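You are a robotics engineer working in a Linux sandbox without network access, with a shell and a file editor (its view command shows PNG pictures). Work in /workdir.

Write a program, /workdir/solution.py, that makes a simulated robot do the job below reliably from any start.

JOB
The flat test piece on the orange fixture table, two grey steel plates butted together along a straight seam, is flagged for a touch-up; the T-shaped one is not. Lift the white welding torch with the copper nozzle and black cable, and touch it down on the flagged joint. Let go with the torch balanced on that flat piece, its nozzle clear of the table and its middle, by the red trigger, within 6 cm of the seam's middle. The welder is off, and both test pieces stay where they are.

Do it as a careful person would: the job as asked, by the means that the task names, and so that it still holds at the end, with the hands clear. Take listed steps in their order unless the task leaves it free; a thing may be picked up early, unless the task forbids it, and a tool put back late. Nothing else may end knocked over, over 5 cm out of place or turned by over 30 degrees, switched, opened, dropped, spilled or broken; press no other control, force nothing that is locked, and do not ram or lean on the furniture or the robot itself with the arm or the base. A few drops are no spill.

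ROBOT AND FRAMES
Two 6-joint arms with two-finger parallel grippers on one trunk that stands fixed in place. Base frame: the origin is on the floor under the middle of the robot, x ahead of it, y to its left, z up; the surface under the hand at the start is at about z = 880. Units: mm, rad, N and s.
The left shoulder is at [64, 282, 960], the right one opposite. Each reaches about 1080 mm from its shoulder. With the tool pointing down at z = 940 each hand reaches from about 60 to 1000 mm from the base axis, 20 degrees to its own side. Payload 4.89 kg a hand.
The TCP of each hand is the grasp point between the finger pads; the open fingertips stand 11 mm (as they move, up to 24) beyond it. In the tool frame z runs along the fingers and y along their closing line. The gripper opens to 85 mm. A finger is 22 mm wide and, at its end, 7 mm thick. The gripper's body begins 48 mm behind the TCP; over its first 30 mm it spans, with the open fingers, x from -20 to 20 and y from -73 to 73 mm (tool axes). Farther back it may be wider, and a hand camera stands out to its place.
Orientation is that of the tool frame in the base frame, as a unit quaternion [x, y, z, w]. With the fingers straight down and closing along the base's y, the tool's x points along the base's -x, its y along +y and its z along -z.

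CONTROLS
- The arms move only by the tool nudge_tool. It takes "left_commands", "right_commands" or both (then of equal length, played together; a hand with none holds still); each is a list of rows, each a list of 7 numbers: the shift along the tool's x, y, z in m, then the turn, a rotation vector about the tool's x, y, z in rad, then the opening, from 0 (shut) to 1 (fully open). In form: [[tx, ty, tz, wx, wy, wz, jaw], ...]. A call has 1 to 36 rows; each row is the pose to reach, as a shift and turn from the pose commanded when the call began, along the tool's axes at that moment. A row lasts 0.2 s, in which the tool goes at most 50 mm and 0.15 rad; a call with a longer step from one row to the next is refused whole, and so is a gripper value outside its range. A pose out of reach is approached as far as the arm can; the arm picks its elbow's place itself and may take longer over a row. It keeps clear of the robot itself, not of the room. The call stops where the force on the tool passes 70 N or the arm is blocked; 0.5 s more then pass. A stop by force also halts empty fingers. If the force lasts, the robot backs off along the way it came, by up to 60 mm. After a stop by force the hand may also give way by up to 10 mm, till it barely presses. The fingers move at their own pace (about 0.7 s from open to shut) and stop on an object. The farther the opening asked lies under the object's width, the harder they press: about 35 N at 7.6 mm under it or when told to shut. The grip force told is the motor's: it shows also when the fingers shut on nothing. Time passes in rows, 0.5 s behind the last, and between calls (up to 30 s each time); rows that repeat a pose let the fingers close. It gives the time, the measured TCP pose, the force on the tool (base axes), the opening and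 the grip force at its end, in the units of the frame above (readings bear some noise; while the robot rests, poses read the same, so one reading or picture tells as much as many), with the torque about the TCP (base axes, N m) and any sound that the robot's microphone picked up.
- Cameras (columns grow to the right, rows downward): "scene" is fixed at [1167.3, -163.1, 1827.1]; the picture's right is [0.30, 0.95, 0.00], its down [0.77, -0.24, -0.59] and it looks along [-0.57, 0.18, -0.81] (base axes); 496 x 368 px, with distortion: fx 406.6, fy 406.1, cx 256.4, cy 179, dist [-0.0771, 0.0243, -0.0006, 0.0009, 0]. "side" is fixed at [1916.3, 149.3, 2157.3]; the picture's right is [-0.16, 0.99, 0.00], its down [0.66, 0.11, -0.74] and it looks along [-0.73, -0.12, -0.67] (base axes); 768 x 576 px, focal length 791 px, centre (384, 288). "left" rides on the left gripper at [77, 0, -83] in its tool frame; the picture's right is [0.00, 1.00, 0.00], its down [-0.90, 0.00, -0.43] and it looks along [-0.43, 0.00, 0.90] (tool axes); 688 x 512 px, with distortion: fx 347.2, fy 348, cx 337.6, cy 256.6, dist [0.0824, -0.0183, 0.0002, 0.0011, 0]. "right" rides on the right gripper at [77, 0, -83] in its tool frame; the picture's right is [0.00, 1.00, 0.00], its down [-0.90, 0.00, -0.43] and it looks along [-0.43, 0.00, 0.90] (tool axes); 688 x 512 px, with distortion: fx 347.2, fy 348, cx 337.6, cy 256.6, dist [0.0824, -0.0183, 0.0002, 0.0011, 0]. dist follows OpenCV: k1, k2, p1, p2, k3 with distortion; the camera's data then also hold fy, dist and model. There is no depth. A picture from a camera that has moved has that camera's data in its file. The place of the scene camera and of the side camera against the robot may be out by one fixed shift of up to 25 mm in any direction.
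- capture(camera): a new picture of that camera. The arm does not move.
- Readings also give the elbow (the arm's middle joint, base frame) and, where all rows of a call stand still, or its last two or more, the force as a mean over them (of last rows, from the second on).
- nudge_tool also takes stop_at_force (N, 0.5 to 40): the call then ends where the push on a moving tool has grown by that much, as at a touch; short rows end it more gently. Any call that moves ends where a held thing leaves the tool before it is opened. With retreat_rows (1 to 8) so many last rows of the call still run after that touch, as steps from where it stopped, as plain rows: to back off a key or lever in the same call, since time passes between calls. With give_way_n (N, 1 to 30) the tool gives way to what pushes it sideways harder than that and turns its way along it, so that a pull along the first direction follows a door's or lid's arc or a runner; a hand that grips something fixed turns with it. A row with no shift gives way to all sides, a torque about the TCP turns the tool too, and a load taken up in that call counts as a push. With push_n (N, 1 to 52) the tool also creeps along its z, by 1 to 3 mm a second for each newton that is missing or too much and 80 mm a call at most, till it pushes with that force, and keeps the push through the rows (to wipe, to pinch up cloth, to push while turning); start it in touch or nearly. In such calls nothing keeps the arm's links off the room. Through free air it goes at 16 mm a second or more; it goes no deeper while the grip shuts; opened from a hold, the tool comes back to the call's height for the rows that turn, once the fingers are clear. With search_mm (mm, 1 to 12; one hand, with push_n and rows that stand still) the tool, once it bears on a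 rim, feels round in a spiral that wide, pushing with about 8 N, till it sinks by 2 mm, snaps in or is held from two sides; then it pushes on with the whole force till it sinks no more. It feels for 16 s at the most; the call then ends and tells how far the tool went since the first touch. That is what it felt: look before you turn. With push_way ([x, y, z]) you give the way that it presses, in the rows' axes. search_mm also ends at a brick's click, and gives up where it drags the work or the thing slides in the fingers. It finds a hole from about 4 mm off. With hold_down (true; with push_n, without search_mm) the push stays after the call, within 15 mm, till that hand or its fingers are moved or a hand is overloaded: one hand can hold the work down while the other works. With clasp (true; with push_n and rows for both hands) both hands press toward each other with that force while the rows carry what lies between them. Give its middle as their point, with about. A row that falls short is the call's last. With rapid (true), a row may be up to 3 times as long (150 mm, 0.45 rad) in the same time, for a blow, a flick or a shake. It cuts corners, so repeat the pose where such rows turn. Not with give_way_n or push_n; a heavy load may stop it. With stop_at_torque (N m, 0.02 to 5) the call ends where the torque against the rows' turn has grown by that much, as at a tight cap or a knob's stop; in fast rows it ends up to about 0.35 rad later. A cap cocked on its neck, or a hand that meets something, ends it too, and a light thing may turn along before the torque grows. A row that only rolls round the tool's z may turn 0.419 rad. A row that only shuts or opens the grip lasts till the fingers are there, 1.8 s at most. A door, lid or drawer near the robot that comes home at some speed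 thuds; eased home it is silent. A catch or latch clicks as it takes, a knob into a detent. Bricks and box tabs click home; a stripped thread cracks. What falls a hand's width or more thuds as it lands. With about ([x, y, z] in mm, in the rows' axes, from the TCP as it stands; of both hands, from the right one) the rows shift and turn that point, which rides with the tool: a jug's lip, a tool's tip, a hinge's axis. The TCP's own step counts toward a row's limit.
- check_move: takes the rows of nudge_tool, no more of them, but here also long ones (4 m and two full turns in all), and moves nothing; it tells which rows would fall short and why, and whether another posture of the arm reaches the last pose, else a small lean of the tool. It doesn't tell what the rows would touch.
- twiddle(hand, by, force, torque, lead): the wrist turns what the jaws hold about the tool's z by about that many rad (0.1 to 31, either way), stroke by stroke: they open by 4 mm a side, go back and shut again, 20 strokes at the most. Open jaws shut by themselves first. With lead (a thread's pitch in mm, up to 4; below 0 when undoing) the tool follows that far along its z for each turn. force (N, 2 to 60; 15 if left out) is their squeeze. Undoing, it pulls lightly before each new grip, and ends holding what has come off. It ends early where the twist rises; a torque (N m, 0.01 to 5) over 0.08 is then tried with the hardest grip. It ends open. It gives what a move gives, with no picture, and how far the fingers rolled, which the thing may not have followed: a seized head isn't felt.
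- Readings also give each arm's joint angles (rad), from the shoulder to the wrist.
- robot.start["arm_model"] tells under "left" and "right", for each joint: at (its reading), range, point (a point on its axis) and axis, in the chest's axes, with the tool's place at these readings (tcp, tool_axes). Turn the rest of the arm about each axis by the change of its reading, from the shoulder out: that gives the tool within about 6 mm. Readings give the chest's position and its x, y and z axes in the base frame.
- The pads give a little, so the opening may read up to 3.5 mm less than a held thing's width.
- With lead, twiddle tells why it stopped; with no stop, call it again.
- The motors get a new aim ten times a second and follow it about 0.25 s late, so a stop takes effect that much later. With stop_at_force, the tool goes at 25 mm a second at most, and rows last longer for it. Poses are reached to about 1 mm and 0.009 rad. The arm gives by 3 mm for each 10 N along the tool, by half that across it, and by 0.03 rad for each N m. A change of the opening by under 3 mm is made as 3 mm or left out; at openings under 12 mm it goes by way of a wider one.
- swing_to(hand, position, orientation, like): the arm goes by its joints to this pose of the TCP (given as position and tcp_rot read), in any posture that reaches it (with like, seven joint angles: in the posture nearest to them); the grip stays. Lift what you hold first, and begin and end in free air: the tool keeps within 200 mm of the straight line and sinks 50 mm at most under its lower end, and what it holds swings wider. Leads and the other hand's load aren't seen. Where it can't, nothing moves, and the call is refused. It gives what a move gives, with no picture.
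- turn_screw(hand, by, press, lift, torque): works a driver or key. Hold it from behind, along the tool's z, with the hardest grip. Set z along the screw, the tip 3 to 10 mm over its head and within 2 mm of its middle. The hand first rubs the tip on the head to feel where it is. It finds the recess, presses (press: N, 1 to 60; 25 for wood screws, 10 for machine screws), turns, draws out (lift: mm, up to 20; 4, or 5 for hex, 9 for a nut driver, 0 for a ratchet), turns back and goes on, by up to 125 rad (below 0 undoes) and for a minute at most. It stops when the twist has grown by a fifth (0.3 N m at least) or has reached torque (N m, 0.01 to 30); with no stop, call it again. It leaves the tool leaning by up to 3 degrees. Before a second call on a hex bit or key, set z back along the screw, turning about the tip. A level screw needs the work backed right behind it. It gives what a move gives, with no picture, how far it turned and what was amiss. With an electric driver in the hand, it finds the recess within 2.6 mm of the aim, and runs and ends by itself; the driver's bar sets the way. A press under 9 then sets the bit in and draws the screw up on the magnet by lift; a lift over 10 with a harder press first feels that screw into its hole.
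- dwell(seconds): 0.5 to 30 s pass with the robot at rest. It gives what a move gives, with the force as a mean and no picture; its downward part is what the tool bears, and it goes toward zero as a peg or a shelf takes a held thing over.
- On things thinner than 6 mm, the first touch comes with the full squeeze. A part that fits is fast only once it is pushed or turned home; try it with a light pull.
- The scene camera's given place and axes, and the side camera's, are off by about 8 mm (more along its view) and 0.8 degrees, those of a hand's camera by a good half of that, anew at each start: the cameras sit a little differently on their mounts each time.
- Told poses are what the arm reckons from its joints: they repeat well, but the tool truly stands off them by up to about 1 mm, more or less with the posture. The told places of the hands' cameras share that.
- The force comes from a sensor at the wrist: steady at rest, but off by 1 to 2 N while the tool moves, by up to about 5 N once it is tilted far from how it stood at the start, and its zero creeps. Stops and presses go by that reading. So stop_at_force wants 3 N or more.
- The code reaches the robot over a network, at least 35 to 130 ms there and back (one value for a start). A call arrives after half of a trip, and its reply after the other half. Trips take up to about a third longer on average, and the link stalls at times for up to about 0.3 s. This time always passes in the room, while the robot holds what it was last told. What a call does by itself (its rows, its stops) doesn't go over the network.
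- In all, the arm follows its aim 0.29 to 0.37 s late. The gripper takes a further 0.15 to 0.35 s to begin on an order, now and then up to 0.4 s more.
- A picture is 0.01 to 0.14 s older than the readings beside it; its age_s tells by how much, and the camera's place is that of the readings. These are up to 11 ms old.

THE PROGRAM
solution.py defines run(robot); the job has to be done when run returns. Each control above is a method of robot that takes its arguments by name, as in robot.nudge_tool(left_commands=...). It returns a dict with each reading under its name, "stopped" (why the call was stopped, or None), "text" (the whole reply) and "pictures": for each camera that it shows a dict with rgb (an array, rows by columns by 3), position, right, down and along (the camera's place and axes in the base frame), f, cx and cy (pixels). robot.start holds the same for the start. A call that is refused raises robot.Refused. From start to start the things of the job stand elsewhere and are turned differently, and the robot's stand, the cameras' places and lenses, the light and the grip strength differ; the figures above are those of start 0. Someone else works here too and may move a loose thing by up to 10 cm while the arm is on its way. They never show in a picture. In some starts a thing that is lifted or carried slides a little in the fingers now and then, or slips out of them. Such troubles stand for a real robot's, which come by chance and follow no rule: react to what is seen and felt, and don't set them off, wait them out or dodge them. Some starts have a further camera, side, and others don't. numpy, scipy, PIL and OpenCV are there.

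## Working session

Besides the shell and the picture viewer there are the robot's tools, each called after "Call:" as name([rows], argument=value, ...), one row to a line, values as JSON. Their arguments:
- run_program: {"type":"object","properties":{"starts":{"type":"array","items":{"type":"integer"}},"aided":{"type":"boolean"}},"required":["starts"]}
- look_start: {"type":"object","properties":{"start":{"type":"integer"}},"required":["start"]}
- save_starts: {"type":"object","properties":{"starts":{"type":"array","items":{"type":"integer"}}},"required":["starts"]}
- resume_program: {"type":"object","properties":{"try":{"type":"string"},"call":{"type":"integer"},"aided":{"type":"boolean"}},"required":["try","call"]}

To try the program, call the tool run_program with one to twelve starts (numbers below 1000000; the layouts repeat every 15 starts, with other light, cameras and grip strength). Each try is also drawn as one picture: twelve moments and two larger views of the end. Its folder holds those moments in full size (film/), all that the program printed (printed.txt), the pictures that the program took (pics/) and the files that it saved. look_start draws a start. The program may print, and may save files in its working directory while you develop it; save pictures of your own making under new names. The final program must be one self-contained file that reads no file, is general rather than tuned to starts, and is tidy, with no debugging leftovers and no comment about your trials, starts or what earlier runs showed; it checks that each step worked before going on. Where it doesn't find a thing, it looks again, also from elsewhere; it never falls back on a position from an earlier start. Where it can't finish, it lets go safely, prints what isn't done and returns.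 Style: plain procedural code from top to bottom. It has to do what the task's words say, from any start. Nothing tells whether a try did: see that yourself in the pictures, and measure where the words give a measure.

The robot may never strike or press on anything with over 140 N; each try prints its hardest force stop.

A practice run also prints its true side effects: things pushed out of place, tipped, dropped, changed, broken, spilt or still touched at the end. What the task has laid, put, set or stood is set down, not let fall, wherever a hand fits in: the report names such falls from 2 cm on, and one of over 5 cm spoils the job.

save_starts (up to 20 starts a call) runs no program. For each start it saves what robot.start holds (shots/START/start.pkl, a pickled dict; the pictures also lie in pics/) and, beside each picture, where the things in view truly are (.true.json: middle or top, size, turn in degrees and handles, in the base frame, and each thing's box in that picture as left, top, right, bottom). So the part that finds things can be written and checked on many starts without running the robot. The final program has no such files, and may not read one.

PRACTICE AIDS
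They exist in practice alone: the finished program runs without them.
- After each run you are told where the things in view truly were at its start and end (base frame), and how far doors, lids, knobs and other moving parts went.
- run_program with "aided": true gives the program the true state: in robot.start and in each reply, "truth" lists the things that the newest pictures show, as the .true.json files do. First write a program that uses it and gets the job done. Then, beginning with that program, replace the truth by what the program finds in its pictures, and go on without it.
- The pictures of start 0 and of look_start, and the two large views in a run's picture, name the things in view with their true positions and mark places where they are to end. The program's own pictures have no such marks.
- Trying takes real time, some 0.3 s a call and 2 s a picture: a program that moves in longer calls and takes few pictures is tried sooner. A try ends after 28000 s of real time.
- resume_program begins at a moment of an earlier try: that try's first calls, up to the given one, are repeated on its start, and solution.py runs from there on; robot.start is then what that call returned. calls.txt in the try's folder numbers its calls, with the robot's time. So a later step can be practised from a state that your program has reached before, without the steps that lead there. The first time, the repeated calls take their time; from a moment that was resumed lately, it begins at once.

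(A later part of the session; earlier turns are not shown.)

```bash
cd /workdir && cat dev2.py; cat > giveup.py <<'EOF'


ATTEMPTS = 1
_which = [None]
def _fail_after(name):
    f = globals()[name]
    def g(*a, **k):
        f(*a, **k)
        raise RuntimeError('forced after ' + name)
    globals()[name] = g
_run = run
def run(robot):
    k = int(abs(robot.start['left_position'][0] * 10 + robot.start['right_position'][1] * 10)) % 3
    name = ['take_cable', 'swing_over', 'draw_back'][k]
    print('forcing', name)
    _fail_after(name)
    _run(robot)
EOF
cat final.py giveup.py > solution.py
```

```text
# ---- development wrapper
import pickle as _pk
LOG=open('log.txt','w'); REC=[]; TR={}
def log(*a): print(*a,file=LOG,flush=True)
def _f(v,n=0): return ','.join(f'{x:.{n}f}' for x in np.atleast_1d(v))
def note(*a): log(*[_f(x,2 if np.abs(x).max()<2 else 0) if isinstance(x,(np.ndarray,list,float,np.floating)) else x for x in a])
def true_torch(T):
    if not all('welding torch'+k in T for k in ('',' nozzle',' trigger')): return None
    t=T['welding torch']; H=np.array(t['handles'][0],float); N=np.array(T['welding torch nozzle']['centre'],float); g=T['welding torch trigger']
    A=np.array([[-228,40,0],[-85.5,29.6,0],[0,-300,0.]]); Bv=np.array([N-H,np.array(t['centre'])-H,300*np.array(g['axis'])*np.sign(np.array(g['axis'])@aside(t['yaw']+130))])
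    Q=Rotation.align_vectors(Bv,A,weights=[1,.01,1])[0].as_matrix(); a=Q[:,0]; l=-Q[:,1]
    return dict(H=H,Q=Q,N=N,mid=np.array(t['centre'],float),ypr=np.degrees([np.arctan2(a[1],a[0]),np.arcsin(a[2]),-np.arcsin(l[2])]),clr=(H-252*a-57*l)[2]-890)
class Spy:
    def __init__(s,r): s.r=r; s.start=r.start; s.Refused=r.Refused; s.n=0; s.see(r.start)
    def see(s,r):
        T={t['name']:t for t in r.get('truth',[])}; TR.update(T); return T
    def __getattr__(s,k):
        def f(**a):
            r=getattr(s.r,k)(**a); s.n+=1
            e=dict(n=s.n,call=k,args=a,r={q:v for q,v in r.items() if q not in ('pictures','truth')})
            if k=='capture': e['T']=s.see(r); e['torch']=true_torch(e['T'])
            REC.append(e); _pk.dump(REC,open('rec.pkl','wb'))
            return r
        return f
def mark(robot,tag,cam='scene'):
    s=f'{tag:6s} c{robot.n} t{now["time_s"]:.0f}'
    for h in ('right','left'):
        if now[h+'_gripper_width']<55: s+=f' {h[0].upper()} {_f(pose(h)[0])} w{now[h+"_gripper_width"]:.0f} F {_f(now[h+"_contact_force"],1)}'
    if 'truth' in robot.start and cam:
        robot.capture(camera=cam); REC[-1]['tag']=tag+'_'; t=REC[-1]['torch']
        if t:
            s+=f" T {_f(t['H'])} ypr {_f(t['ypr'],1)} clr {t['clr']:.0f} nz {t['N'][2]:.0f}"
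            if now['right_gripper_width']<50: d=t['Q'].T@(pose('right')[0]-t['H']); s+=f" s{d[0]:.0f} sag{d[2]:.0f} g{now['right_finger_force']:.0f}"
            if t['H'][2]<915 and t['H'][0]<680: s+=f" d {np.linalg.norm(t['mid']-TR['butt joint test piece']['centre']-[0,0,7]):.0f}"
    log(s)
def wrap(name,before=None,after=None):
    g=globals()[name]
    def f(*a,**k):
        if before: before(*a)
        try: r=g(*a,**k)
        except Exception as e:
            if not hasattr(e,'told'): e.told=1; note('fault',name,str(e)[:70],pose('right')[0],pose('left')[0])
            raise
        if after: return after(r,*a) or r
        return r
    globals()[name]=f
FITS=[]; N0=[]; FSL=[0]
def _slide(r,b):
    note('slide',_f(r,1))
    if FSL[0]>0: FSL[0]-=1; r[1]=20
wrap('fit_torch',after=lambda r,*a:FITS.append(r))
wrap('find_beam',after=lambda r,*a:note('edge',r)); wrap('find_piece',after=lambda r,*a:note('found',r)); wrap('piece_again',after=lambda r,*a:note('again',r))
wrap('torch_in',after=lambda r,*a:note('torch',*r)); wrap('find_torch'); wrap('pick_up',after=lambda r,*a:note('close',*FITS[-1]))
wrap('cable_in',after=lambda r,*a:note('cable',r[0][10],r[1]))
wrap('draw_back',after=lambda r,b,*a:mark(b,'stage')); wrap('take_cable',after=lambda r,b:mark(b,'grip',None)); wrap('slide',before=lambda b:mark(b,'over' if holds('left') else 'mid'),after=_slide); wrap('place_on_handle',after=lambda r,b:note('seat',_f(r,1))); wrap('set_aside',after=lambda r,b,*a:mark(b,'aside'))
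wrap('swing_over'); wrap('bear_down',after=lambda r,b:mark(b,'press')); wrap('let_cable_go',before=lambda b:N0.append(b.n),after=lambda r,b:b.n-N0[-1]>1 and note('letgo',N0[-1],[ ] if 0 else ' '.join(f"{e['r']['left_position'][2]:.0f}/{e['r']['left_gripper_width']:.0f}/{e['r']['left_contact_force'][2]:.1f}" for e in REC[N0[-1]:]))); wrap('withdraw_right'); wrap('release')
FORCE=[0]
def _rest(r,*a):
    t,m=FITS[-1]; note('rest',t,m,'clr',on_torch(t,UNDERSIDES)[:,2]-on_torch(t,SEAT)[2]+8,r[1])
    if FORCE[0]>0: FORCE[0]-=1; return r[0],'forced'
wrap('check_rest',before=lambda b,*a:mark(b,'free'),after=_rest)
_run=run
def run(robot): _run(Spy(robot))
```

Call:
run_program(starts=[0,3,4,12,1,5], aided=true)

```text
start 0: the program ran to its end; ended at 121 s after 57 calls; force stops 0; side effects: none; picture: runs/051_start0/film.png
truly, at the start (base frame, mm): welding torch middle [869.0, -164.0, 896.0], turned -50.0 degrees; butt joint test piece middle [447.0, 124.0, 884.0], turned 12.0 degrees; steel beam workpiece middle [722.0, 265.0, 925.0], turned -90.0 degrees; toggle clamp arm middle [631.0, -385.0, 1013.0], turned to -0.1 degrees (shut -3.0, open 78.0); clamp piston rod middle [540.0, -385.0, 968.0], slid to -0.1 (shut -4.0, open 50.0); T-joint test piece middle [495.0, 440.0, 902.0], turned -90.0 degrees; side pusher pad middle [807.0, 475.0, 930.0], slid to 1.0 (shut -22.0, open 3.0); side pusher pad middle [807.0, 15.0, 930.0], slid to 1.0 (shut -22.0, open 3.0); clamp valve lever middle [309.0, -256.0, 848.0], turned to 50.0 degrees (shut -50.0, open 50.0); side pusher valve lever middle [309.0, -101.0, 848.0], turned to 50.0 degrees (shut -50.0, open 50.0); welding torch nozzle middle [834.0, -303.0, 896.0], turned -50.0 degrees
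truly, at the end (base frame, mm): welding torch middle [647.0, 17.0, 970.0], turned -94.0 degrees; butt joint test piece middle [447.0, 124.0, 884.0], turned 12.0 degrees; welding torch trigger middle [681.0, 37.0, 968.0], slid to -0.0 (shut 0.0, open 4.0); side pusher pad middle [807.0, 15.0, 930.0], slid to 1.0 (shut -22.0, open 3.0); welding torch nozzle middle [524.0, -58.0, 977.0], turned -94.0 degrees; steel beam workpiece middle [722.0, 265.0, 925.0], turned -90.0 degrees; clamp piston rod middle [540.0, 845.0, 968.0], slid to -0.1 (shut -4.0, open 50.0); side pusher pad middle [807.0, 475.0, 930.0], slid to 1.0 (shut -22.0, open 3.0); T-joint test piece middle [495.0, 440.0, 902.0], turned -90.0 degrees; toggle clamp arm middle [631.0, -385.0, 1013.0], turned to -0.1 degrees (shut -3.0, open 78.0)
truly, parts that move: toggle clamp arm turns from -3 (shut) to 78 (open) degrees: -0.1 at the start, -0.1 to -0.1 on the way, -0.1 at the end; clamp piston rod slides from -4 (shut) to 50 (open) mm: -0.1 at the start, -0.1 to -0.1 on the way, -0.1 at the end; side pusher pad slides from -22 (shut) to 3 (open) mm: 1 at the start, 0.9 to 1 on the way, 1 at the end; clamp valve lever turns from -50 (shut) to 50 (open) degrees: 50 at the start, 50 to 50 on the way, 50 at the end; side pusher valve lever turns from -50 (shut) to 50 (open) degrees: 50 at the start, 50 to 50 on the way, 50 at the end; toggle clamp arm turns from -3 (shut) to 78 (open) degrees: -0.1 at the start, -0.1 to -0.1 on the way, -0.1 at the end; toggle clamp arm turns from -3 (shut) to 78 (open) degrees: -0.1 at the start, -0.1 to -0.1 on the way, -0.1 at the end; welding torch trigger slides from 0 (shut) to 4 (open) mm: -0 at the start, -0 to -0 on the way, -0 at the end
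forcing swing_over
Not done: the torch is not resting on the flat piece as asked, since forced after swing_over

start 3: the program ran to its end; ended at 75 s after 37 calls; force stops 0; side effects: none; picture: runs/051_start3/film.png
truly, at the start (base frame, mm): welding torch middle [869.0, -264.0, 896.0], turned -50.0 degrees; butt joint test piece middle [508.0, -63.0, 884.0], turned 33.0 degrees; toggle clamp arm middle [630.0, -485.0, 1013.0], turned to -0.1 degrees (shut -3.0, open 78.0); clamp piston rod middle [540.0, -485.0, 968.0], slid to -0.1 (shut -4.0, open 50.0); steel beam workpiece middle [722.0, 165.0, 925.0], turned -90.0 degrees; welding torch nozzle middle [834.0, -403.0, 896.0], turned -50.0 degrees; side pusher pad middle [807.0, -565.0, 930.0], slid to 1.0 (shut -22.0, open 3.0); T-joint test piece middle [495.0, 340.0, 902.0], turned -90.0 degrees; clamp piston rod middle [890.0, -485.0, 968.0], slid to -0.1 (shut -4.0, open 50.0); side pusher pad middle [807.0, -85.0, 930.0], slid to 1.0 (shut -22.0, open 3.0); clamp valve lever middle [309.0, -356.0, 848.0], turned to 50.0 degrees (shut -50.0, open 50.0); welding torch trigger middle [880.0, -225.0, 896.0], slid to -0.0 (shut 0.0, open 4.0); side pusher pad middle [765.0, -698.0, 930.0], slid to 0.9 (shut -22.0, open 3.0); toggle clamp arm middle [980.0, -485.0, 1013.0], turned to -0.1 degrees (shut -3.0, open 78.0); end pusher valve lever middle [309.0, -549.0, 848.0], turned to -50.0 degrees (shut -50.0, open 50.0); side pusher pad middle [807.0, 375.0, 930.0], slid to 1.0 (shut -22.0, open 3.0)
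truly, at the end (base frame, mm): welding torch middle [630.0, 17.0, 969.0], turned -97.0 degrees; butt joint test piece middle [508.0, -63.0, 884.0], turned 33.0 degrees; welding torch trigger middle [666.0, 36.0, 968.0], slid to -0.0 (shut 0.0, open 4.0); steel beam workpiece middle [722.0, 165.0, 925.0], turned -90.0 degrees; toggle clamp arm middle [631.0, 745.0, 1013.0], turned to -0.1 degrees (shut -3.0, open 78.0); welding torch nozzle middle [504.0, -52.0, 972.0], turned -97.0 degrees; side pusher pad middle [807.0, -85.0, 930.0], slid to 1.0 (shut -22.0, open 3.0); clamp piston rod middle [540.0, 745.0, 968.0], slid to -0.1 (shut -4.0, open 50.0); side pusher pad middle [807.0, 375.0, 930.0], slid to 1.0 (shut -22.0, open 3.0); T-joint test piece middle [495.0, 340.0, 902.0], turned -90.0 degrees; steel beam workpiece middle [1072.0, 165.0, 925.0], turned -90.0 degrees
truly, parts that move: toggle clamp arm turns from -3 (shut) to 78 (open) degrees: -0.1 at the start, -0.1 to -0.1 on the way, -0.1 at the end; clamp piston rod slides from -4 (shut) to 50 (open) mm: -0.1 at the start, -0.1 to -0.1 on the way, -0.1 at the end; side pusher pad slides from -22 (shut) to 3 (open) mm: 1 at the start, 0.9 to 1 on the way, 1 at the end; clamp valve lever turns from -50 (shut) to 50 (open) degrees: 50 at the start, 50 to 50 on the way, 50 at the end; welding torch trigger slides from 0 (shut) to 4 (open) mm: -0 at the start, -0 to -0 on the way, -0 at the end; toggle clamp arm turns from -3 (shut) to 78 (open) degrees: -0.1 at the start, -0.1 to -0.1 on the way, -0.1 at the end; end pusher valve lever turns from -50 (shut) to 50 (open) degrees: -50 at the start, -50 to -50 on the way, -50 at the end; side pusher valve lever turns from -50 (shut) to 50 (open) degrees: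 50 at the start, 50 to 50 on the way, 50 at the end
forcing draw_back
Not done: the torch is not resting on the flat piece as asked, since forced after draw_back

start 4: the program ran to its end; ended at 76 s after 37 calls; force stops 0; side effects: none; picture: runs/051_start4/film.png
truly, at the start (base frame, mm): welding torch middle [819.0, -263.0, 896.0], turned -50.0 degrees; butt joint test piece middle [398.0, -45.0, 884.0], turned -132.0 degrees; toggle clamp arm middle [581.0, -485.0, 1013.0], turned to -0.1 degrees (shut -3.0, open 78.0); clamp piston rod middle [490.0, -485.0, 968.0], slid to -0.1 (shut -4.0, open 50.0); steel beam workpiece middle [671.0, 165.0, 925.0], turned -90.0 degrees; side pusher pad middle [757.0, -85.0, 930.0], slid to 1.0 (shut -22.0, open 3.0); welding torch nozzle middle [784.0, -403.0, 896.0], turned -50.0 degrees; T-joint test piece middle [445.0, 340.0, 902.0], turned -90.0 degrees; clamp piston rod middle [840.0, -485.0, 968.0], slid to -0.1 (shut -4.0, open 50.0); side pusher pad middle [757.0, -565.0, 930.0], slid to 1.0 (shut -22.0, open 3.0); welding torch trigger middle [830.0, -225.0, 896.0], slid to -0.0 (shut 0.0, open 4.0); side pusher valve lever middle [259.0, -201.0, 848.0], turned to 50.0 degrees (shut -50.0, open 50.0); toggle clamp arm middle [931.0, -485.0, 1013.0], turned to -0.1 degrees (shut -3.0, open 78.0)
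truly, at the end (base frame, mm): welding torch middle [595.0, 21.0, 968.0], turned -96.0 degrees; butt joint test piece middle [398.0, -45.0, 884.0], turned -132.0 degrees; welding torch trigger middle [630.0, 40.0, 967.0], slid to -0.0 (shut 0.0, open 4.0); steel beam workpiece middle [671.0, 165.0, 925.0], turned -90.0 degrees; toggle clamp arm middle [581.0, 745.0, 1013.0], turned to -0.1 degrees (shut -3.0, open 78.0); welding torch nozzle middle [470.0, -50.0, 970.0], turned -96.0 degrees; side pusher pad middle [757.0, -85.0, 930.0], slid to 1.0 (shut -22.0, open 3.0); clamp piston rod middle [490.0, 745.0, 968.0], slid to -0.1 (shut -4.0, open 50.0); side pusher pad middle [757.0, 820.0, 930.0], slid to 1.0 (shut -22.0, open 3.0); side pusher pad middle [757.0, 375.0, 930.0], slid to 1.0 (shut -22.0, open 3.0); steel beam workpiece middle [1021.0, 165.0, 925.0], turned -90.0 degrees; T-joint test piece middle [445.0, 340.0, 902.0], turned -90.0 degrees
truly, parts that move: toggle clamp arm turns from -3 (shut) to 78 (open) degrees: -0.1 at the start, -0.1 to -0.1 on the way, -0.1 at the end; clamp piston rod slides from -4 (shut) to 50 (open) mm: -0.1 at the start, -0.1 to -0.1 on the way, -0.1 at the end; side pusher pad slides from -22 (shut) to 3 (open) mm: 1 at the start, 0.9 to 1 on the way, 1 at the end; welding torch trigger slides from 0 (shut) to 4 (open) mm: -0 at the start, -0 to -0 on the way, -0 at the end; side pusher valve lever turns from -50 (shut) to 50 (open) degrees: 50 at the start, 50 to 50 on the way, 50 at the end; toggle clamp arm turns from -3 (shut) to 78 (open) degrees: -0.1 at the start, -0.1 to -0.1 on the way, -0.1 at the end; clamp valve lever turns from -50 (shut) to 50 (open) degrees: 50 at the start, 50 to 50 on the way, 50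 at the end; toggle clamp arm turns from -3 (shut) to 78 (open) degrees: -0.1 at the start, -0.1 to -0.1 on the way, -0.1 at the end
forcing draw_back
Not done: the torch is not resting on the flat piece as asked, since forced after draw_back

start 12: the program ran to its end; ended at 110 s after 54 calls; force stops 0; side effects: none; picture: runs/051_start12/film.png
truly, at the start (base frame, mm): welding torch middle [919.0, -213.0, 896.0], turned -50.0 degrees; butt joint test piece middle [526.0, 29.0, 884.0], turned -143.0 degrees; clamp piston rod middle [590.0, -435.0, 968.0], slid to -0.1 (shut -4.0, open 50.0); toggle clamp arm middle [681.0, -435.0, 1013.0], turned to -0.1 degrees (shut -3.0, open 78.0); steel beam workpiece middle [771.0, 215.0, 925.0], turned -90.0 degrees; clamp valve lever middle [359.0, -306.0, 848.0], turned to 50.0 degrees (shut -50.0, open 50.0); side pusher valve lever middle [359.0, -151.0, 848.0], turned to 50.0 degrees (shut -50.0, open 50.0); T-joint test piece middle [545.0, 390.0, 902.0], turned -90.0 degrees; side pusher pad middle [857.0, -35.0, 930.0], slid to 1.0 (shut -22.0, open 3.0); end pusher valve lever middle [359.0, -499.0, 848.0], turned to -50.0 degrees (shut -50.0, open 50.0)
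truly, at the end (base frame, mm): welding torch middle [692.0, 16.0, 971.0], turned -96.0 degrees; butt joint test piece middle [526.0, 29.0, 884.0], turned -143.0 degrees; welding torch trigger middle [727.0, 35.0, 969.0], slid to -0.0 (shut 0.0, open 4.0); side pusher pad middle [857.0, -35.0, 930.0], slid to 1.0 (shut -22.0, open 3.0); welding torch nozzle middle [568.0, -57.0, 978.0], turned -96.0 degrees; steel beam workpiece middle [771.0, 215.0, 925.0], turned -90.0 degrees; toggle clamp arm middle [681.0, 795.0, 1013.0], turned to -0.1 degrees (shut -3.0, open 78.0); clamp piston rod middle [590.0, 795.0, 968.0], slid to -0.1 (shut -4.0, open 50.0); T-joint test piece middle [545.0, 390.0, 902.0], turned -90.0 degrees; side pusher pad middle [857.0, 425.0, 930.0], slid to 1.0 (shut -22.0, open 3.0); steel beam workpiece middle [1121.0, 215.0, 925.0], turned -90.0 degrees
truly, parts that move: clamp piston rod slides from -4 (shut) to 50 (open) mm: -0.1 at the start, -0.1 to -0.1 on the way, -0.1 at the end; toggle clamp arm turns from -3 (shut) to 78 (open) degrees: -0.1 at the start, -0.1 to -0.1 on the way, -0.1 at the end; clamp valve lever turns from -50 (shut) to 50 (open) degrees: 50 at the start, 50 to 50 on the way, 50 at the end; side pusher valve lever turns from -50 (shut) to 50 (open) degrees: 50 at the start, 50 to 50 on the way, 50 at the end; side pusher pad slides from -22 (shut) to 3 (open) mm: 1 at the start, 0.9 to 1 on the way, 1 at the end; end pusher valve lever turns from -50 (shut) to 50 (open) degrees: -50 at the start, -50 to -50 on the way, -50 at the end; toggle clamp arm turns from -3 (shut) to 78 (open) degrees: -0.1 at the start, -0.1 to -0.1 on the way, -0.1 at the end; toggle clamp arm turns from -3 (shut) to 78 (open) degrees: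 -0.1 at the start, -0.1 to -0.1 on the way, -0.1 at the end
forcing take_cable
Not done: the torch is not resting on the flat piece as asked, since forced after take_cable

start 1: the program ran to its end; ended at 78 s after 39 calls; force stops 0; side effects: none; picture: runs/051_start1/film.png
truly, at the start (base frame, mm): welding torch middle [819.0, -163.0, 896.0], turned -50.0 degrees; butt joint test piece middle [501.0, 199.0, 884.0], turned -34.0 degrees; toggle clamp arm middle [581.0, -385.0, 1013.0], turned to -0.1 degrees (shut -3.0, open 78.0); steel beam workpiece middle [672.0, 265.0, 925.0], turned -90.0 degrees; clamp piston rod middle [490.0, -385.0, 968.0], slid to -0.1 (shut -4.0, open 50.0); side pusher pad middle [757.0, 475.0, 930.0], slid to 1.0 (shut -22.0, open 3.0); welding torch nozzle middle [784.0, -303.0, 896.0], turned -50.0 degrees; T-joint test piece middle [445.0, 440.0, 902.0], turned -90.0 degrees; side pusher pad middle [757.0, 15.0, 930.0], slid to 1.0 (shut -22.0, open 3.0); welding torch trigger middle [830.0, -125.0, 896.0], slid to -0.0 (shut 0.0, open 4.0); clamp piston rod middle [840.0, -385.0, 968.0], slid to -0.1 (shut -4.0, open 50.0); side pusher pad middle [757.0, -465.0, 930.0], slid to 1.0 (shut -22.0, open 3.0); toggle clamp arm middle [931.0, -385.0, 1013.0], turned to -0.1 degrees (shut -3.0, open 78.0); clamp valve lever middle [259.0, -256.0, 848.0], turned to 50.0 degrees (shut -50.0, open 50.0); side pusher valve lever middle [259.0, -101.0, 848.0], turned to 50.0 degrees (shut -50.0, open 50.0)
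truly, at the end (base frame, mm): welding torch middle [597.0, 15.0, 970.0], turned -95.0 degrees; butt joint test piece middle [501.0, 199.0, 884.0], turned -34.0 degrees; welding torch trigger middle [632.0, 34.0, 968.0], slid to -0.0 (shut 0.0, open 4.0); side pusher pad middle [757.0, 15.0, 930.0], slid to 1.0 (shut -22.0, open 3.0); welding torch nozzle middle [473.0, -58.0, 976.0], turned -95.0 degrees; toggle clamp arm middle [581.0, 845.0, 1013.0], turned to -0.1 degrees (shut -3.0, open 78.0); steel beam workpiece middle [672.0, 265.0, 925.0], turned -90.0 degrees; clamp piston rod middle [490.0, 845.0, 968.0], slid to -0.1 (shut -4.0, open 50.0); side pusher pad middle [757.0, 475.0, 930.0], slid to 1.0 (shut -22.0, open 3.0); T-joint test piece middle [445.0, 440.0, 902.0], turned -90.0 degrees; clamp piston rod middle [840.0, 845.0, 968.0], slid to -0.1 (shut -4.0, open 50.0); side pusher pad middle [757.0, 920.0, 930.0], slid to 1.0 (shut -22.0, open 3.0); toggle clamp arm middle [581.0, -385.0, 1013.0], turned to -0.1 degrees (shut -3.0, open 78.0); toggle clamp arm middle [931.0, 845.0, 1013.0], turned to -0.1 degrees (shut -3.0, open 78.0)
truly, parts that move: toggle clamp arm turns from -3 (shut) to 78 (open) degrees: -0.1 at the start, -0.1 to -0.1 on the way, -0.1 at the end; clamp piston rod slides from -4 (shut) to 50 (open) mm: -0.1 at the start, -0.1 to -0.1 on the way, -0.1 at the end; side pusher pad slides from -22 (shut) to 3 (open) mm: 1 at the start, 0.9 to 1 on the way, 1 at the end; welding torch trigger slides from 0 (shut) to 4 (open) mm: -0 at the start, -0 to -0 on the way, -0 at the end; toggle clamp arm turns from -3 (shut) to 78 (open) degrees: -0.1 at the start, -0.1 to -0.1 on the way, -0.1 at the end; clamp valve lever turns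 from -50 (shut) to 50 (open) degrees: 50 at the start, 50 to 50 on the way, 50 at the end; side pusher valve lever turns from -50 (shut) to 50 (open) degrees: 50 at the start, 50 to 50 on the way, 50 at the end; end pusher pad slides from -22 (shut) to 3 (open) mm: 0.8 at the start, 0.8 to 0.8 on the way, 0.8 at the end
forcing draw_back
Not done: the torch is not resting on the flat piece as asked, since forced after draw_back

start 5: the program ran to its end; ended at 123 s after 57 calls; force stops 0; side effects: none; picture: runs/051_start5/film.png
truly, at the start (base frame, mm): welding torch middle [869.0, -214.0, 896.0], turned -50.0 degrees; butt joint test piece middle [550.0, 171.0, 884.0], turned -162.0 degrees; clamp piston rod middle [540.0, -435.0, 968.0], slid to -0.1 (shut -4.0, open 50.0); toggle clamp arm middle [630.0, -435.0, 1013.0], turned to -0.1 degrees (shut -3.0, open 78.0); steel beam workpiece middle [722.0, 215.0, 925.0], turned -90.0 degrees; T-joint test piece middle [495.0, 390.0, 902.0], turned -90.0 degrees; clamp valve lever middle [309.0, -306.0, 848.0], turned to 50.0 degrees (shut -50.0, open 50.0); side pusher valve lever middle [309.0, -151.0, 848.0], turned to 50.0 degrees (shut -50.0, open 50.0); welding torch nozzle middle [834.0, -353.0, 896.0], turned -50.0 degrees; side pusher pad middle [807.0, -35.0, 930.0], slid to 1.0 (shut -22.0, open 3.0); end pusher valve lever middle [309.0, -499.0, 848.0], turned to -50.0 degrees (shut -50.0, open 50.0)
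truly, at the end (base frame, mm): welding torch middle [648.0, 15.0, 970.0], turned -94.0 degrees; butt joint test piece middle [550.0, 171.0, 884.0], turned -162.0 degrees; welding torch trigger middle [682.0, 35.0, 968.0], slid to -0.0 (shut 0.0, open 4.0); side pusher pad middle [807.0, -35.0, 930.0], slid to 1.0 (shut -22.0, open 3.0); welding torch nozzle middle [525.0, -60.0, 976.0], turned -94.0 degrees; steel beam workpiece middle [722.0, 215.0, 925.0], turned -90.0 degrees; side pusher pad middle [807.0, 425.0, 930.0], slid to 1.0 (shut -22.0, open 3.0); T-joint test piece middle [495.0, 390.0, 902.0], turned -90.0 degrees; steel beam workpiece middle [1072.0, 215.0, 925.0], turned -90.0 degrees
truly, parts that move: clamp piston rod slides from -4 (shut) to 50 (open) mm: -0.1 at the start, -0.1 to -0.1 on the way, -0.1 at the end; toggle clamp arm turns from -3 (shut) to 78 (open) degrees: -0.1 at the start, -0.1 to -0.1 on the way, -0.1 at the end; clamp valve lever turns from -50 (shut) to 50 (open) degrees: 50 at the start, 50 to 50 on the way, 50 at the end; side pusher valve lever turns from -50 (shut) to 50 (open) degrees: 50 at the start, 50 to 50 on the way, 50 at the end; side pusher pad slides from -22 (shut) to 3 (open) mm: 1 at the start, 0.9 to 1 on the way, 1 at the end; end pusher valve lever turns from -50 (shut) to 50 (open) degrees: -50 at the start, -50 to -50 on the way, -50 at the end; toggle clamp arm turns from -3 (shut) to 78 (open) degrees: -0.1 at the start, -0.1 to -0.1 on the way, -0.1 at the end; toggle clamp arm turns from -3 (shut) to 78 (open) degrees: -0.1 at the start, -0.1 to -0.1 on the way, -0.1 at the end
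forcing swing_over
Not done: the torch is not resting on the flat piece as asked, since forced after swing_over
```

```bash
cd /workdir && cp final.py solution.py && cmp final.py solution.py
```

```text
(no output)
```

Call:
run_program(starts=[150,151,152,153,154,155,156,157])

```text
start 150: the program ran to its end; ended at 117 s after 57 calls; force stops 0; side effects: none; picture: runs/052_start150/film.png
truly, at the start (base frame, mm): welding torch middle [869.0, -164.0, 896.0], turned -50.0 degrees; butt joint test piece middle [447.0, 124.0, 884.0], turned 12.0 degrees; toggle clamp arm middle [631.0, -385.0, 1013.0], turned to -0.1 degrees (shut -3.0, open 78.0); clamp piston rod middle [540.0, -385.0, 968.0], slid to -0.1 (shut -4.0, open 50.0); steel beam workpiece middle [722.0, 265.0, 925.0], turned -90.0 degrees; T-joint test piece middle [495.0, 440.0, 902.0], turned -90.0 degrees; clamp valve lever middle [309.0, -256.0, 848.0], turned to 50.0 degrees (shut -50.0, open 50.0); side pusher valve lever middle [309.0, -101.0, 848.0], turned to 50.0 degrees (shut -50.0, open 50.0); welding torch nozzle middle [834.0, -303.0, 896.0], turned -50.0 degrees; welding torch trigger middle [880.0, -125.0, 896.0], slid to -0.0 (shut 0.0, open 4.0)
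truly, at the end (base frame, mm): welding torch middle [433.0, 138.0, 904.0], turned -69.0 degrees; butt joint test piece middle [447.0, 124.0, 884.0], turned 12.0 degrees; welding torch trigger middle [455.0, 170.0, 904.0], slid to -0.0 (shut 0.0, open 4.0); welding torch nozzle middle [354.0, 17.0, 904.0], turned -69.0 degrees; toggle clamp arm middle [631.0, 845.0, 1013.0], turned to -0.1 degrees (shut -3.0, open 78.0); clamp piston rod middle [540.0, 845.0, 968.0], slid to -0.1 (shut -4.0, open 50.0); side pusher valve lever middle [309.0, -101.0, 848.0], turned to 50.0 degrees (shut -50.0, open 50.0); side pusher pad middle [807.0, 475.0, 930.0], slid to 1.0 (shut -22.0, open 3.0); T-joint test piece middle [495.0, 440.0, 902.0], turned -90.0 degrees; steel beam workpiece middle [722.0, 265.0, 925.0], turned -90.0 degrees
truly, parts that move: toggle clamp arm turns from -3 (shut) to 78 (open) degrees: -0.1 at the start, -0.1 to -0.1 on the way, -0.1 at the end; clamp piston rod slides from -4 (shut) to 50 (open) mm: -0.1 at the start, -0.1 to -0.1 on the way, -0.1 at the end; clamp valve lever turns from -50 (shut) to 50 (open) degrees: 50 at the start, 50 to 50 on the way, 50 at the end; side pusher valve lever turns from -50 (shut) to 50 (open) degrees: 50 at the start, 50 to 50 on the way, 50 at the end; welding torch trigger slides from 0 (shut) to 4 (open) mm: -0 at the start, -0 to -0 on the way, -0 at the end; toggle clamp arm turns from -3 (shut) to 78 (open) degrees: -0.1 at the start, -0.1 to -0.1 on the way, -0.1 at the end; side pusher pad slides from -22 (shut) to 3 (open) mm: 1 at the start, 0.9 to 1 on the way, 1 at the end; toggle clamp arm turns from -3 (shut) to 78 (open) degrees: -0.1 at the start, -0.1 to -0.1 on the way, -0.1 at the end

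start 151: the program ran to its end; ended at 185 s after 100 calls; force stops 0; side effects: none; picture: runs/052_start151/film.png
truly, at the start (base frame, mm): welding torch middle [819.0, -163.0, 896.0], turned -50.0 degrees; butt joint test piece middle [501.0, 199.0, 884.0], turned -34.0 degrees; toggle clamp arm middle [581.0, -385.0, 1013.0], turned to -0.1 degrees (shut -3.0, open 78.0); steel beam workpiece middle [672.0, 265.0, 925.0], turned -90.0 degrees; clamp piston rod middle [490.0, -385.0, 968.0], slid to -0.1 (shut -4.0, open 50.0); T-joint test piece middle [445.0, 440.0, 902.0], turned -90.0 degrees; side pusher pad middle [757.0, 15.0, 930.0], slid to 1.0 (shut -22.0, open 3.0); welding torch nozzle middle [784.0, -303.0, 896.0], turned -50.0 degrees; clamp valve lever middle [259.0, -256.0, 848.0], turned to 50.0 degrees (shut -50.0, open 50.0); side pusher pad middle [757.0, 475.0, 930.0], slid to 1.0 (shut -22.0, open 3.0); side pusher pad middle [757.0, -465.0, 930.0], slid to 1.0 (shut -22.0, open 3.0); clamp piston rod middle [840.0, -385.0, 968.0], slid to -0.1 (shut -4.0, open 50.0); side pusher valve lever middle [259.0, -101.0, 848.0], turned to 50.0 degrees (shut -50.0, open 50.0); welding torch trigger middle [830.0, -125.0, 896.0], slid to -0.0 (shut 0.0, open 4.0); end pusher valve lever middle [259.0, -449.0, 848.0], turned to -50.0 degrees (shut -50.0, open 50.0)
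truly, at the end (base frame, mm): welding torch middle [478.0, 193.0, 903.0], turned -51.0 degrees; butt joint test piece middle [501.0, 199.0, 884.0], turned -34.0 degrees; welding torch trigger middle [489.0, 231.0, 904.0], slid to -0.0 (shut 0.0, open 4.0); welding torch nozzle middle [441.0, 54.0, 899.0], turned -51.0 degrees; toggle clamp arm middle [581.0, 845.0, 1013.0], turned to -0.1 degrees (shut -3.0, open 78.0); steel beam workpiece middle [672.0, 265.0, 925.0], turned -90.0 degrees; T-joint test piece middle [445.0, 440.0, 902.0], turned -90.0 degrees; clamp piston rod middle [490.0, 845.0, 968.0], slid to -0.1 (shut -4.0, open 50.0); side pusher pad middle [757.0, 475.0, 930.0], slid to 1.0 (shut -22.0, open 3.0); side pusher pad middle [757.0, 15.0, 930.0], slid to 1.0 (shut -22.0, open 3.0); side pusher valve lever middle [259.0, -101.0, 848.0], turned to 50.0 degrees (shut -50.0, open 50.0)
truly, parts that move: toggle clamp arm turns from -3 (shut) to 78 (open) degrees: -0.1 at the start, -0.1 to -0.1 on the way, -0.1 at the end; clamp piston rod slides from -4 (shut) to 50 (open) mm: -0.1 at the start, -0.1 to -0.1 on the way, -0.1 at the end; side pusher pad slides from -22 (shut) to 3 (open) mm: 1 at the start, 0.9 to 1 on the way, 1 at the end; clamp valve lever turns from -50 (shut) to 50 (open) degrees: 50 at the start, 50 to 50 on the way, 50 at the end; side pusher valve lever turns from -50 (shut) to 50 (open) degrees: 50 at the start, 50 to 50 on the way, 50 at the end; welding torch trigger slides from 0 (shut) to 4 (open) mm: -0 at the start, -0 to -0 on the way, -0 at the end; end pusher valve lever turns from -50 (shut) to 50 (open) degrees: -50 at the start, -50 to -50 on the way, -50 at the end; toggle clamp arm turns from -3 (shut)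 to 78 (open) degrees: -0.1 at the start, -0.1 to -0.1 on the way, -0.1 at the end

start 152: the program ran to its end; ended at 158 s after 75 calls; force stops 0; side effects: none; picture: runs/052_start152/film.png
truly, at the start (base frame, mm): welding torch middle [869.0, -214.0, 896.0], turned -50.0 degrees; butt joint test piece middle [545.0, 58.0, 884.0], turned -132.0 degrees; toggle clamp arm middle [630.0, -435.0, 1013.0], turned to -0.1 degrees (shut -3.0, open 78.0); clamp piston rod middle [540.0, -435.0, 968.0], slid to -0.1 (shut -4.0, open 50.0); steel beam workpiece middle [722.0, 215.0, 925.0], turned -90.0 degrees; T-joint test piece middle [495.0, 390.0, 902.0], turned -90.0 degrees; clamp valve lever middle [309.0, -306.0, 848.0], turned to 50.0 degrees (shut -50.0, open 50.0); side pusher valve lever middle [309.0, -151.0, 848.0], turned to 50.0 degrees (shut -50.0, open 50.0); side pusher pad middle [807.0, 425.0, 930.0], slid to 1.0 (shut -22.0, open 3.0); side pusher pad middle [807.0, -35.0, 930.0], slid to 1.0 (shut -22.0, open 3.0); welding torch nozzle middle [834.0, -353.0, 896.0], turned -50.0 degrees; end pusher valve lever middle [309.0, -499.0, 848.0], turned to -50.0 degrees (shut -50.0, open 50.0)
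truly, at the end (base frame, mm): welding torch middle [525.0, 56.0, 903.0], turned -52.0 degrees; butt joint test piece middle [545.0, 58.0, 884.0], turned -132.0 degrees; welding torch trigger middle [537.0, 94.0, 904.0], slid to -0.0 (shut 0.0, open 4.0); welding torch nozzle middle [485.0, -82.0, 902.0], turned -52.0 degrees; steel beam workpiece middle [722.0, 215.0, 925.0], turned -90.0 degrees; side pusher valve lever middle [309.0, -151.0, 848.0], turned to 50.0 degrees (shut -50.0, open 50.0); side pusher pad middle [807.0, 425.0, 930.0], slid to 1.0 (shut -22.0, open 3.0); side pusher pad middle [807.0, -35.0, 930.0], slid to 1.0 (shut -22.0, open 3.0); T-joint test piece middle [495.0, 390.0, 902.0], turned -90.0 degrees; clamp piston rod middle [890.0, 795.0, 968.0], slid to -0.1 (shut -4.0, open 50.0); side pusher pad middle [807.0, 870.0, 930.0], slid to 1.0 (shut -22.0, open 3.0)
truly, parts that move: toggle clamp arm turns from -3 (shut) to 78 (open) degrees: -0.1 at the start, -0.1 to -0.1 on the way, -0.1 at the end; clamp piston rod slides from -4 (shut) to 50 (open) mm: -0.1 at the start, -0.1 to -0.1 on the way, -0.1 at the end; clamp valve lever turns from -50 (shut) to 50 (open) degrees: 50 at the start, 50 to 50 on the way, 50 at the end; side pusher valve lever turns from -50 (shut) to 50 (open) degrees: 50 at the start, 50 to 50 on the way, 50 at the end; side pusher pad slides from -22 (shut) to 3 (open) mm: 1 at the start, 0.9 to 1 on the way, 1 at the end; end pusher valve lever turns from -50 (shut) to 50 (open) degrees: -50 at the start, -50 to -50 on the way, -50 at the end; toggle clamp arm turns from -3 (shut) to 78 (open) degrees: -0.1 at the start, -0.1 to -0.1 on the way, -0.1 at the end; toggle clamp arm turns from -3 (shut) to 78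 (open) degrees: -0.1 at the start, -0.1 to -0.1 on the way, -0.1 at the end

start 153: the program ran to its end; ended at 208 s after 104 calls; force stops 0; side effects: none; picture: runs/052_start153/film.png
truly, at the start (base frame, mm): welding torch middle [869.0, -264.0, 896.0], turned -50.0 degrees; butt joint test piece middle [508.0, -63.0, 884.0], turned 33.0 degrees; toggle clamp arm middle [630.0, -485.0, 1013.0], turned to -0.1 degrees (shut -3.0, open 78.0); clamp piston rod middle [540.0, -485.0, 968.0], slid to -0.1 (shut -4.0, open 50.0); clamp valve lever middle [309.0, -356.0, 848.0], turned to 50.0 degrees (shut -50.0, open 50.0); steel beam workpiece middle [722.0, 165.0, 925.0], turned -90.0 degrees; welding torch nozzle middle [834.0, -403.0, 896.0], turned -50.0 degrees; side pusher valve lever middle [309.0, -201.0, 848.0], turned to 50.0 degrees (shut -50.0, open 50.0); T-joint test piece middle [495.0, 340.0, 902.0], turned -90.0 degrees; side pusher pad middle [807.0, -565.0, 930.0], slid to 1.0 (shut -22.0, open 3.0); side pusher pad middle [807.0, -85.0, 930.0], slid to 1.0 (shut -22.0, open 3.0); clamp piston rod middle [890.0, -485.0, 968.0], slid to -0.1 (shut -4.0, open 50.0); welding torch trigger middle [880.0, -225.0, 896.0], slid to -0.0 (shut 0.0, open 4.0); end pusher valve lever middle [309.0, -549.0, 848.0], turned to -50.0 degrees (shut -50.0, open 50.0)
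truly, at the end (base frame, mm): welding torch middle [490.0, -58.0, 903.0], turned -59.0 degrees; butt joint test piece middle [508.0, -63.0, 884.0], turned 33.0 degrees; welding torch trigger middle [506.0, -22.0, 905.0], slid to -0.0 (shut 0.0, open 4.0); toggle clamp arm middle [631.0, 745.0, 1013.0], turned to -0.1 degrees (shut -3.0, open 78.0); welding torch nozzle middle [433.0, -192.0, 899.0], turned -55.0 degrees; clamp piston rod middle [540.0, 745.0, 968.0], slid to -0.1 (shut -4.0, open 50.0); side pusher valve lever middle [309.0, -201.0, 848.0], turned to 50.0 degrees (shut -50.0, open 50.0); steel beam workpiece middle [722.0, 165.0, 925.0], turned -90.0 degrees; clamp valve lever middle [309.0, -356.0, 848.0], turned to 50.0 degrees (shut -50.0, open 50.0); side pusher pad middle [807.0, -85.0, 930.0], slid to 1.0 (shut -22.0, open 3.0); side pusher pad middle [807.0, 375.0, 930.0], slid to 1.0 (shut -22.0, open 3.0); T-joint test piece middle [495.0, 340.0, 902.0], turned -90.0 degrees
truly, parts that move: toggle clamp arm turns from -3 (shut) to 78 (open) degrees: -0.1 at the start, -0.1 to -0.1 on the way, -0.1 at the end; clamp piston rod slides from -4 (shut) to 50 (open) mm: -0.1 at the start, -0.1 to -0.1 on the way, -0.1 at the end; clamp valve lever turns from -50 (shut) to 50 (open) degrees: 50 at the start, 50 to 50 on the way, 50 at the end; side pusher valve lever turns from -50 (shut) to 50 (open) degrees: 50 at the start, 50 to 50 on the way, 50 at the end; side pusher pad slides from -22 (shut) to 3 (open) mm: 1 at the start, 0.9 to 1 on the way, 1 at the end; welding torch trigger slides from 0 (shut) to 4 (open) mm: -0 at the start, -0 to -0 on the way, -0 at the end; end pusher valve lever turns from -50 (shut) to 50 (open) degrees: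 -50 at the start, -50 to -50 on the way, -50 at the end; toggle clamp arm turns from -3 (shut) to 78 (open) degrees: -0.1 at the start, -0.1 to -0.1 on the way, -0.1 at the end

start 154: the program ran to its end; ended at 245 s after 125 calls; force stops 0; side effects: none; picture: runs/052_start154/film.png
truly, at the start (base frame, mm): welding torch middle [819.0, -263.0, 896.0], turned -50.0 degrees; butt joint test piece middle [398.0, -45.0, 884.0], turned -132.0 degrees; toggle clamp arm middle [581.0, -485.0, 1013.0], turned to -0.1 degrees (shut -3.0, open 78.0); steel beam workpiece middle [671.0, 165.0, 925.0], turned -90.0 degrees; clamp piston rod middle [490.0, -485.0, 968.0], slid to -0.1 (shut -4.0, open 50.0); side pusher pad middle [757.0, -85.0, 930.0], slid to 1.0 (shut -22.0, open 3.0); T-joint test piece middle [445.0, 340.0, 902.0], turned -90.0 degrees; welding torch nozzle middle [784.0, -403.0, 896.0], turned -50.0 degrees; side pusher pad middle [757.0, 375.0, 930.0], slid to 1.0 (shut -22.0, open 3.0); side pusher pad middle [757.0, -565.0, 930.0], slid to 1.0 (shut -22.0, open 3.0); clamp piston rod middle [840.0, -485.0, 968.0], slid to -0.1 (shut -4.0, open 50.0); clamp valve lever middle [259.0, -356.0, 848.0], turned to 50.0 degrees (shut -50.0, open 50.0); side pusher valve lever middle [259.0, -201.0, 848.0], turned to 50.0 degrees (shut -50.0, open 50.0)
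truly, at the end (base frame, mm): welding torch middle [384.0, -41.0, 906.0], turned -67.0 degrees; butt joint test piece middle [398.0, -45.0, 884.0], turned -132.0 degrees; welding torch trigger middle [405.0, -8.0, 905.0], slid to -0.0 (shut 0.0, open 4.0); toggle clamp arm middle [581.0, 745.0, 1013.0], turned to -0.1 degrees (shut -3.0, open 78.0); welding torch nozzle middle [309.0, -165.0, 910.0], turned -66.0 degrees; clamp piston rod middle [490.0, 745.0, 968.0], slid to -0.1 (shut -4.0, open 50.0); side pusher valve lever middle [259.0, -203.0, 850.0], turned to 44.5 degrees (shut -50.0, open 50.0); side pusher pad middle [757.0, 375.0, 930.0], slid to 1.0 (shut -22.0, open 3.0); clamp valve lever middle [259.0, -356.0, 848.0], turned to 50.0 degrees (shut -50.0, open 50.0); steel beam workpiece middle [671.0, 165.0, 925.0], turned -90.0 degrees; T-joint test piece middle [445.0, 340.0, 902.0], turned -90.0 degrees
truly, parts that move: toggle clamp arm turns from -3 (shut) to 78 (open) degrees: -0.1 at the start, -0.1 to -0.1 on the way, -0.1 at the end; clamp piston rod slides from -4 (shut) to 50 (open) mm: -0.1 at the start, -0.1 to -0.1 on the way, -0.1 at the end; side pusher pad slides from -22 (shut) to 3 (open) mm: 1 at the start, 0.9 to 1 on the way, 1 at the end; clamp valve lever turns from -50 (shut) to 50 (open) degrees: 50 at the start, 50 to 50 on the way, 50 at the end; side pusher valve lever turns from -50 (shut) to 50 (open) degrees: 50 at the start, 44.5 to 50 on the way, 44.5 at the end; toggle clamp arm turns from -3 (shut) to 78 (open) degrees: -0.1 at the start, -0.1 to -0.1 on the way, -0.1 at the end; welding torch trigger slides from 0 (shut) to 4 (open) mm: -0 at the start, -0 to -0 on the way, -0 at the end; toggle clamp arm turns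 from -3 (shut) to 78 (open) degrees: -0.1 at the start, -0.1 to -0.1 on the way, -0.1 at the end

start 155: the program ran to its end; ended at 286 s after 143 calls; force stops 0; side effects: none; picture: runs/052_start155/film.png
truly, at the start (base frame, mm): welding torch middle [869.0, -214.0, 896.0], turned -50.0 degrees; butt joint test piece middle [550.0, 171.0, 884.0], turned -162.0 degrees; toggle clamp arm middle [630.0, -435.0, 1013.0], turned to -0.1 degrees (shut -3.0, open 78.0); clamp piston rod middle [540.0, -435.0, 968.0], slid to -0.1 (shut -4.0, open 50.0); steel beam workpiece middle [722.0, 215.0, 925.0], turned -90.0 degrees; T-joint test piece middle [495.0, 390.0, 902.0], turned -90.0 degrees; clamp valve lever middle [309.0, -306.0, 848.0], turned to 50.0 degrees (shut -50.0, open 50.0); side pusher valve lever middle [309.0, -151.0, 848.0], turned to 50.0 degrees (shut -50.0, open 50.0); side pusher pad middle [807.0, -35.0, 930.0], slid to 1.0 (shut -22.0, open 3.0); side pusher pad middle [807.0, 425.0, 930.0], slid to 1.0 (shut -22.0, open 3.0); welding torch nozzle middle [834.0, -353.0, 896.0], turned -50.0 degrees
truly, at the end (base frame, mm): welding torch middle [534.0, 163.0, 903.0], turned -49.0 degrees; butt joint test piece middle [550.0, 171.0, 884.0], turned -162.0 degrees; welding torch trigger middle [544.0, 201.0, 904.0], slid to -0.0 (shut 0.0, open 4.0); welding torch nozzle middle [502.0, 22.0, 899.0], turned -49.0 degrees; steel beam workpiece middle [722.0, 215.0, 925.0], turned -90.0 degrees; T-joint test piece middle [495.0, 390.0, 902.0], turned -90.0 degrees; side pusher pad middle [807.0, 425.0, 930.0], slid to 1.0 (shut -22.0, open 3.0); side pusher pad middle [807.0, -35.0, 930.0], slid to 1.0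 (shut -22.0, open 3.0); side pusher valve lever middle [309.0, -151.0, 848.0], turned to 50.0 degrees (shut -50.0, open 50.0)
truly, parts that move: toggle clamp arm turns from -3 (shut) to 78 (open) degrees: -0.1 at the start, -0.1 to -0.1 on the way, -0.1 at the end; clamp piston rod slides from -4 (shut) to 50 (open) mm: -0.1 at the start, -0.1 to -0.1 on the way, -0.1 at the end; clamp valve lever turns from -50 (shut) to 50 (open) degrees: 50 at the start, 50 to 50 on the way, 50 at the end; side pusher valve lever turns from -50 (shut) to 50 (open) degrees: 50 at the start, 50 to 50 on the way, 50 at the end; side pusher pad slides from -22 (shut) to 3 (open) mm: 1 at the start, 0.9 to 1 on the way, 1 at the end; toggle clamp arm turns from -3 (shut) to 78 (open) degrees: -0.1 at the start, -0.1 to -0.1 on the way, -0.1 at the end; toggle clamp arm turns from -3 (shut) to 78 (open) degrees: -0.1 at the start, -0.1 to -0.1 on the way, -0.1 at the end; welding torch trigger slides from 0 (shut) to 4 (open) mm: -0 at the start, -0 to -0 on the way, -0 at the end

start 156: the program ran to its end; ended at 125 s after 58 calls; force stops 0; side effects: none; picture: runs/052_start156/film.png
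truly, at the start (base frame, mm): welding torch middle [869.0, -214.0, 896.0], turned -50.0 degrees; butt joint test piece middle [590.0, 234.0, 884.0], turned -169.0 degrees; T-joint test piece middle [495.0, 390.0, 902.0], turned -90.0 degrees; steel beam workpiece middle [722.0, 215.0, 925.0], turned -90.0 degrees; toggle clamp arm middle [630.0, -435.0, 1013.0], turned to -0.1 degrees (shut -3.0, open 78.0); clamp piston rod middle [540.0, -435.0, 968.0], slid to -0.1 (shut -4.0, open 50.0); side pusher pad middle [807.0, 425.0, 930.0], slid to 1.0 (shut -22.0, open 3.0); side pusher valve lever middle [309.0, -151.0, 848.0], turned to 50.0 degrees (shut -50.0, open 50.0); clamp valve lever middle [309.0, -306.0, 848.0], turned to 50.0 degrees (shut -50.0, open 50.0); side pusher pad middle [807.0, -35.0, 930.0], slid to 1.0 (shut -22.0, open 3.0)
truly, at the end (base frame, mm): welding torch middle [563.0, 232.0, 903.0], turned -42.0 degrees; butt joint test piece middle [590.0, 234.0, 884.0], turned -169.0 degrees; welding torch trigger middle [569.0, 271.0, 904.0], slid to -0.0 (shut 0.0, open 4.0); welding torch nozzle middle [547.0, 88.0, 900.0], turned -42.0 degrees; toggle clamp arm middle [631.0, 795.0, 1013.0], turned to -0.1 degrees (shut -3.0, open 78.0); steel beam workpiece middle [722.0, 215.0, 925.0], turned -90.0 degrees; T-joint test piece middle [495.0, 390.0, 902.0], turned -90.0 degrees; clamp piston rod middle [540.0, 795.0, 968.0], slid to -0.1 (shut -4.0, open 50.0); side pusher pad middle [807.0, 425.0, 930.0], slid to 1.0 (shut -22.0, open 3.0); clamp piston rod middle [890.0, 795.0, 968.0], slid to -0.1 (shut -4.0, open 50.0); side pusher pad middle [807.0, 870.0, 930.0], slid to 1.0 (shut -22.0, open 3.0); side pusher pad middle [807.0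, -35.0, 930.0], slid to 1.0 (shut -22.0, open 3.0)
truly, parts that move: toggle clamp arm turns from -3 (shut) to 78 (open) degrees: -0.1 at the start, -0.1 to -0.1 on the way, -0.1 at the end; clamp piston rod slides from -4 (shut) to 50 (open) mm: -0.1 at the start, -0.1 to -0.1 on the way, -0.1 at the end; side pusher pad slides from -22 (shut) to 3 (open) mm: 1 at the start, 0.8 to 1 on the way, 1 at the end; side pusher valve lever turns from -50 (shut) to 50 (open) degrees: 50 at the start, 50 to 50 on the way, 50 at the end; clamp valve lever turns from -50 (shut) to 50 (open) degrees: 50 at the start, 50 to 50 on the way, 50 at the end; toggle clamp arm turns from -3 (shut) to 78 (open) degrees: -0.1 at the start, -0.1 to -0.1 on the way, -0.1 at the end; toggle clamp arm turns from -3 (shut) to 78 (open) degrees: -0.1 at the start, -0.1 to -0.1 on the way, -0.1 at the end; welding torch trigger slides from 0 (shut) to 4 (open) mm: -0 at the start, -0 to -0 on the way, -0 at the end

start 157: the program ran to its end; ended at 117 s after 58 calls; force stops 0; side effects: none; picture: runs/052_start157/film.png
truly, at the start (base frame, mm): welding torch middle [869.0, -163.0, 896.0], turned -50.0 degrees; butt joint test piece middle [562.0, 271.0, 884.0], turned -100.0 degrees; toggle clamp arm middle [631.0, -385.0, 1013.0], turned to -0.1 degrees (shut -3.0, open 78.0); clamp piston rod middle [540.0, -385.0, 968.0], slid to -0.1 (shut -4.0, open 50.0); T-joint test piece middle [495.0, 440.0, 902.0], turned -90.0 degrees; steel beam workpiece middle [721.0, 265.0, 925.0], turned -90.0 degrees; side pusher valve lever middle [309.0, -101.0, 848.0], turned to 50.0 degrees (shut -50.0, open 50.0); clamp valve lever middle [309.0, -256.0, 848.0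], turned to 50.0 degrees (shut -50.0, open 50.0); side pusher pad middle [807.0, 15.0, 930.0], slid to 1.0 (shut -22.0, open 3.0); welding torch nozzle middle [834.0, -303.0, 896.0], turned -50.0 degrees; welding torch trigger middle [880.0, -125.0, 896.0], slid to -0.0 (shut 0.0, open 4.0); side pusher pad middle [807.0, 475.0, 930.0], slid to 1.0 (shut -22.0, open 3.0)
truly, at the end (base frame, mm): welding torch middle [541.0, 272.0, 904.0], turned -46.0 degrees; butt joint test piece middle [562.0, 271.0, 884.0], turned -100.0 degrees; welding torch trigger middle [549.0, 311.0, 905.0], slid to -0.0 (shut 0.0, open 4.0); welding torch nozzle middle [514.0, 131.0, 900.0], turned -46.0 degrees; steel beam workpiece middle [721.0, 265.0, 925.0], turned -90.0 degrees; T-joint test piece middle [495.0, 440.0, 902.0], turned -90.0 degrees; toggle clamp arm middle [631.0, 845.0, 1013.0], turned to -0.1 degrees (shut -3.0, open 78.0); clamp piston rod middle [540.0, 845.0, 968.0], slid to -0.1 (shut -4.0, open 50.0); side pusher pad middle [807.0, 475.0, 930.0], slid to 1.0 (shut -22.0, open 3.0); side pusher pad middle [807.0, 15.0, 930.0], slid to 1.0 (shut -22.0, open 3.0)
truly, parts that move: toggle clamp arm turns from -3 (shut) to 78 (open) degrees: -0.1 at the start, -0.1 to -0.1 on the way, -0.1 at the end; clamp piston rod slides from -4 (shut) to 50 (open) mm: -0.1 at the start, -0.1 to -0.1 on the way, -0.1 at the end; side pusher valve lever turns from -50 (shut) to 50 (open) degrees: 50 at the start, 50 to 50 on the way, 50 at the end; clamp valve lever turns from -50 (shut) to 50 (open) degrees: 50 at the start, 50 to 50 on the way, 50 at the end; side pusher pad slides from -22 (shut) to 3 (open) mm: 1 at the start, 0.9 to 1 on the way, 1 at the end;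 welding torch trigger slides from 0 (shut) to 4 (open) mm: -0 at the start, -0 to -0 on the way, -0 at the end; toggle clamp arm turns from -3 (shut) to 78 (open) degrees: -0.1 at the start, -0.1 to -0.1 on the way, -0.1 at the end; toggle clamp arm turns from -3 (shut) to 78 (open) degrees: -0.1 at the start, -0.1 to -0.1 on the way, -0.1 at the end
```

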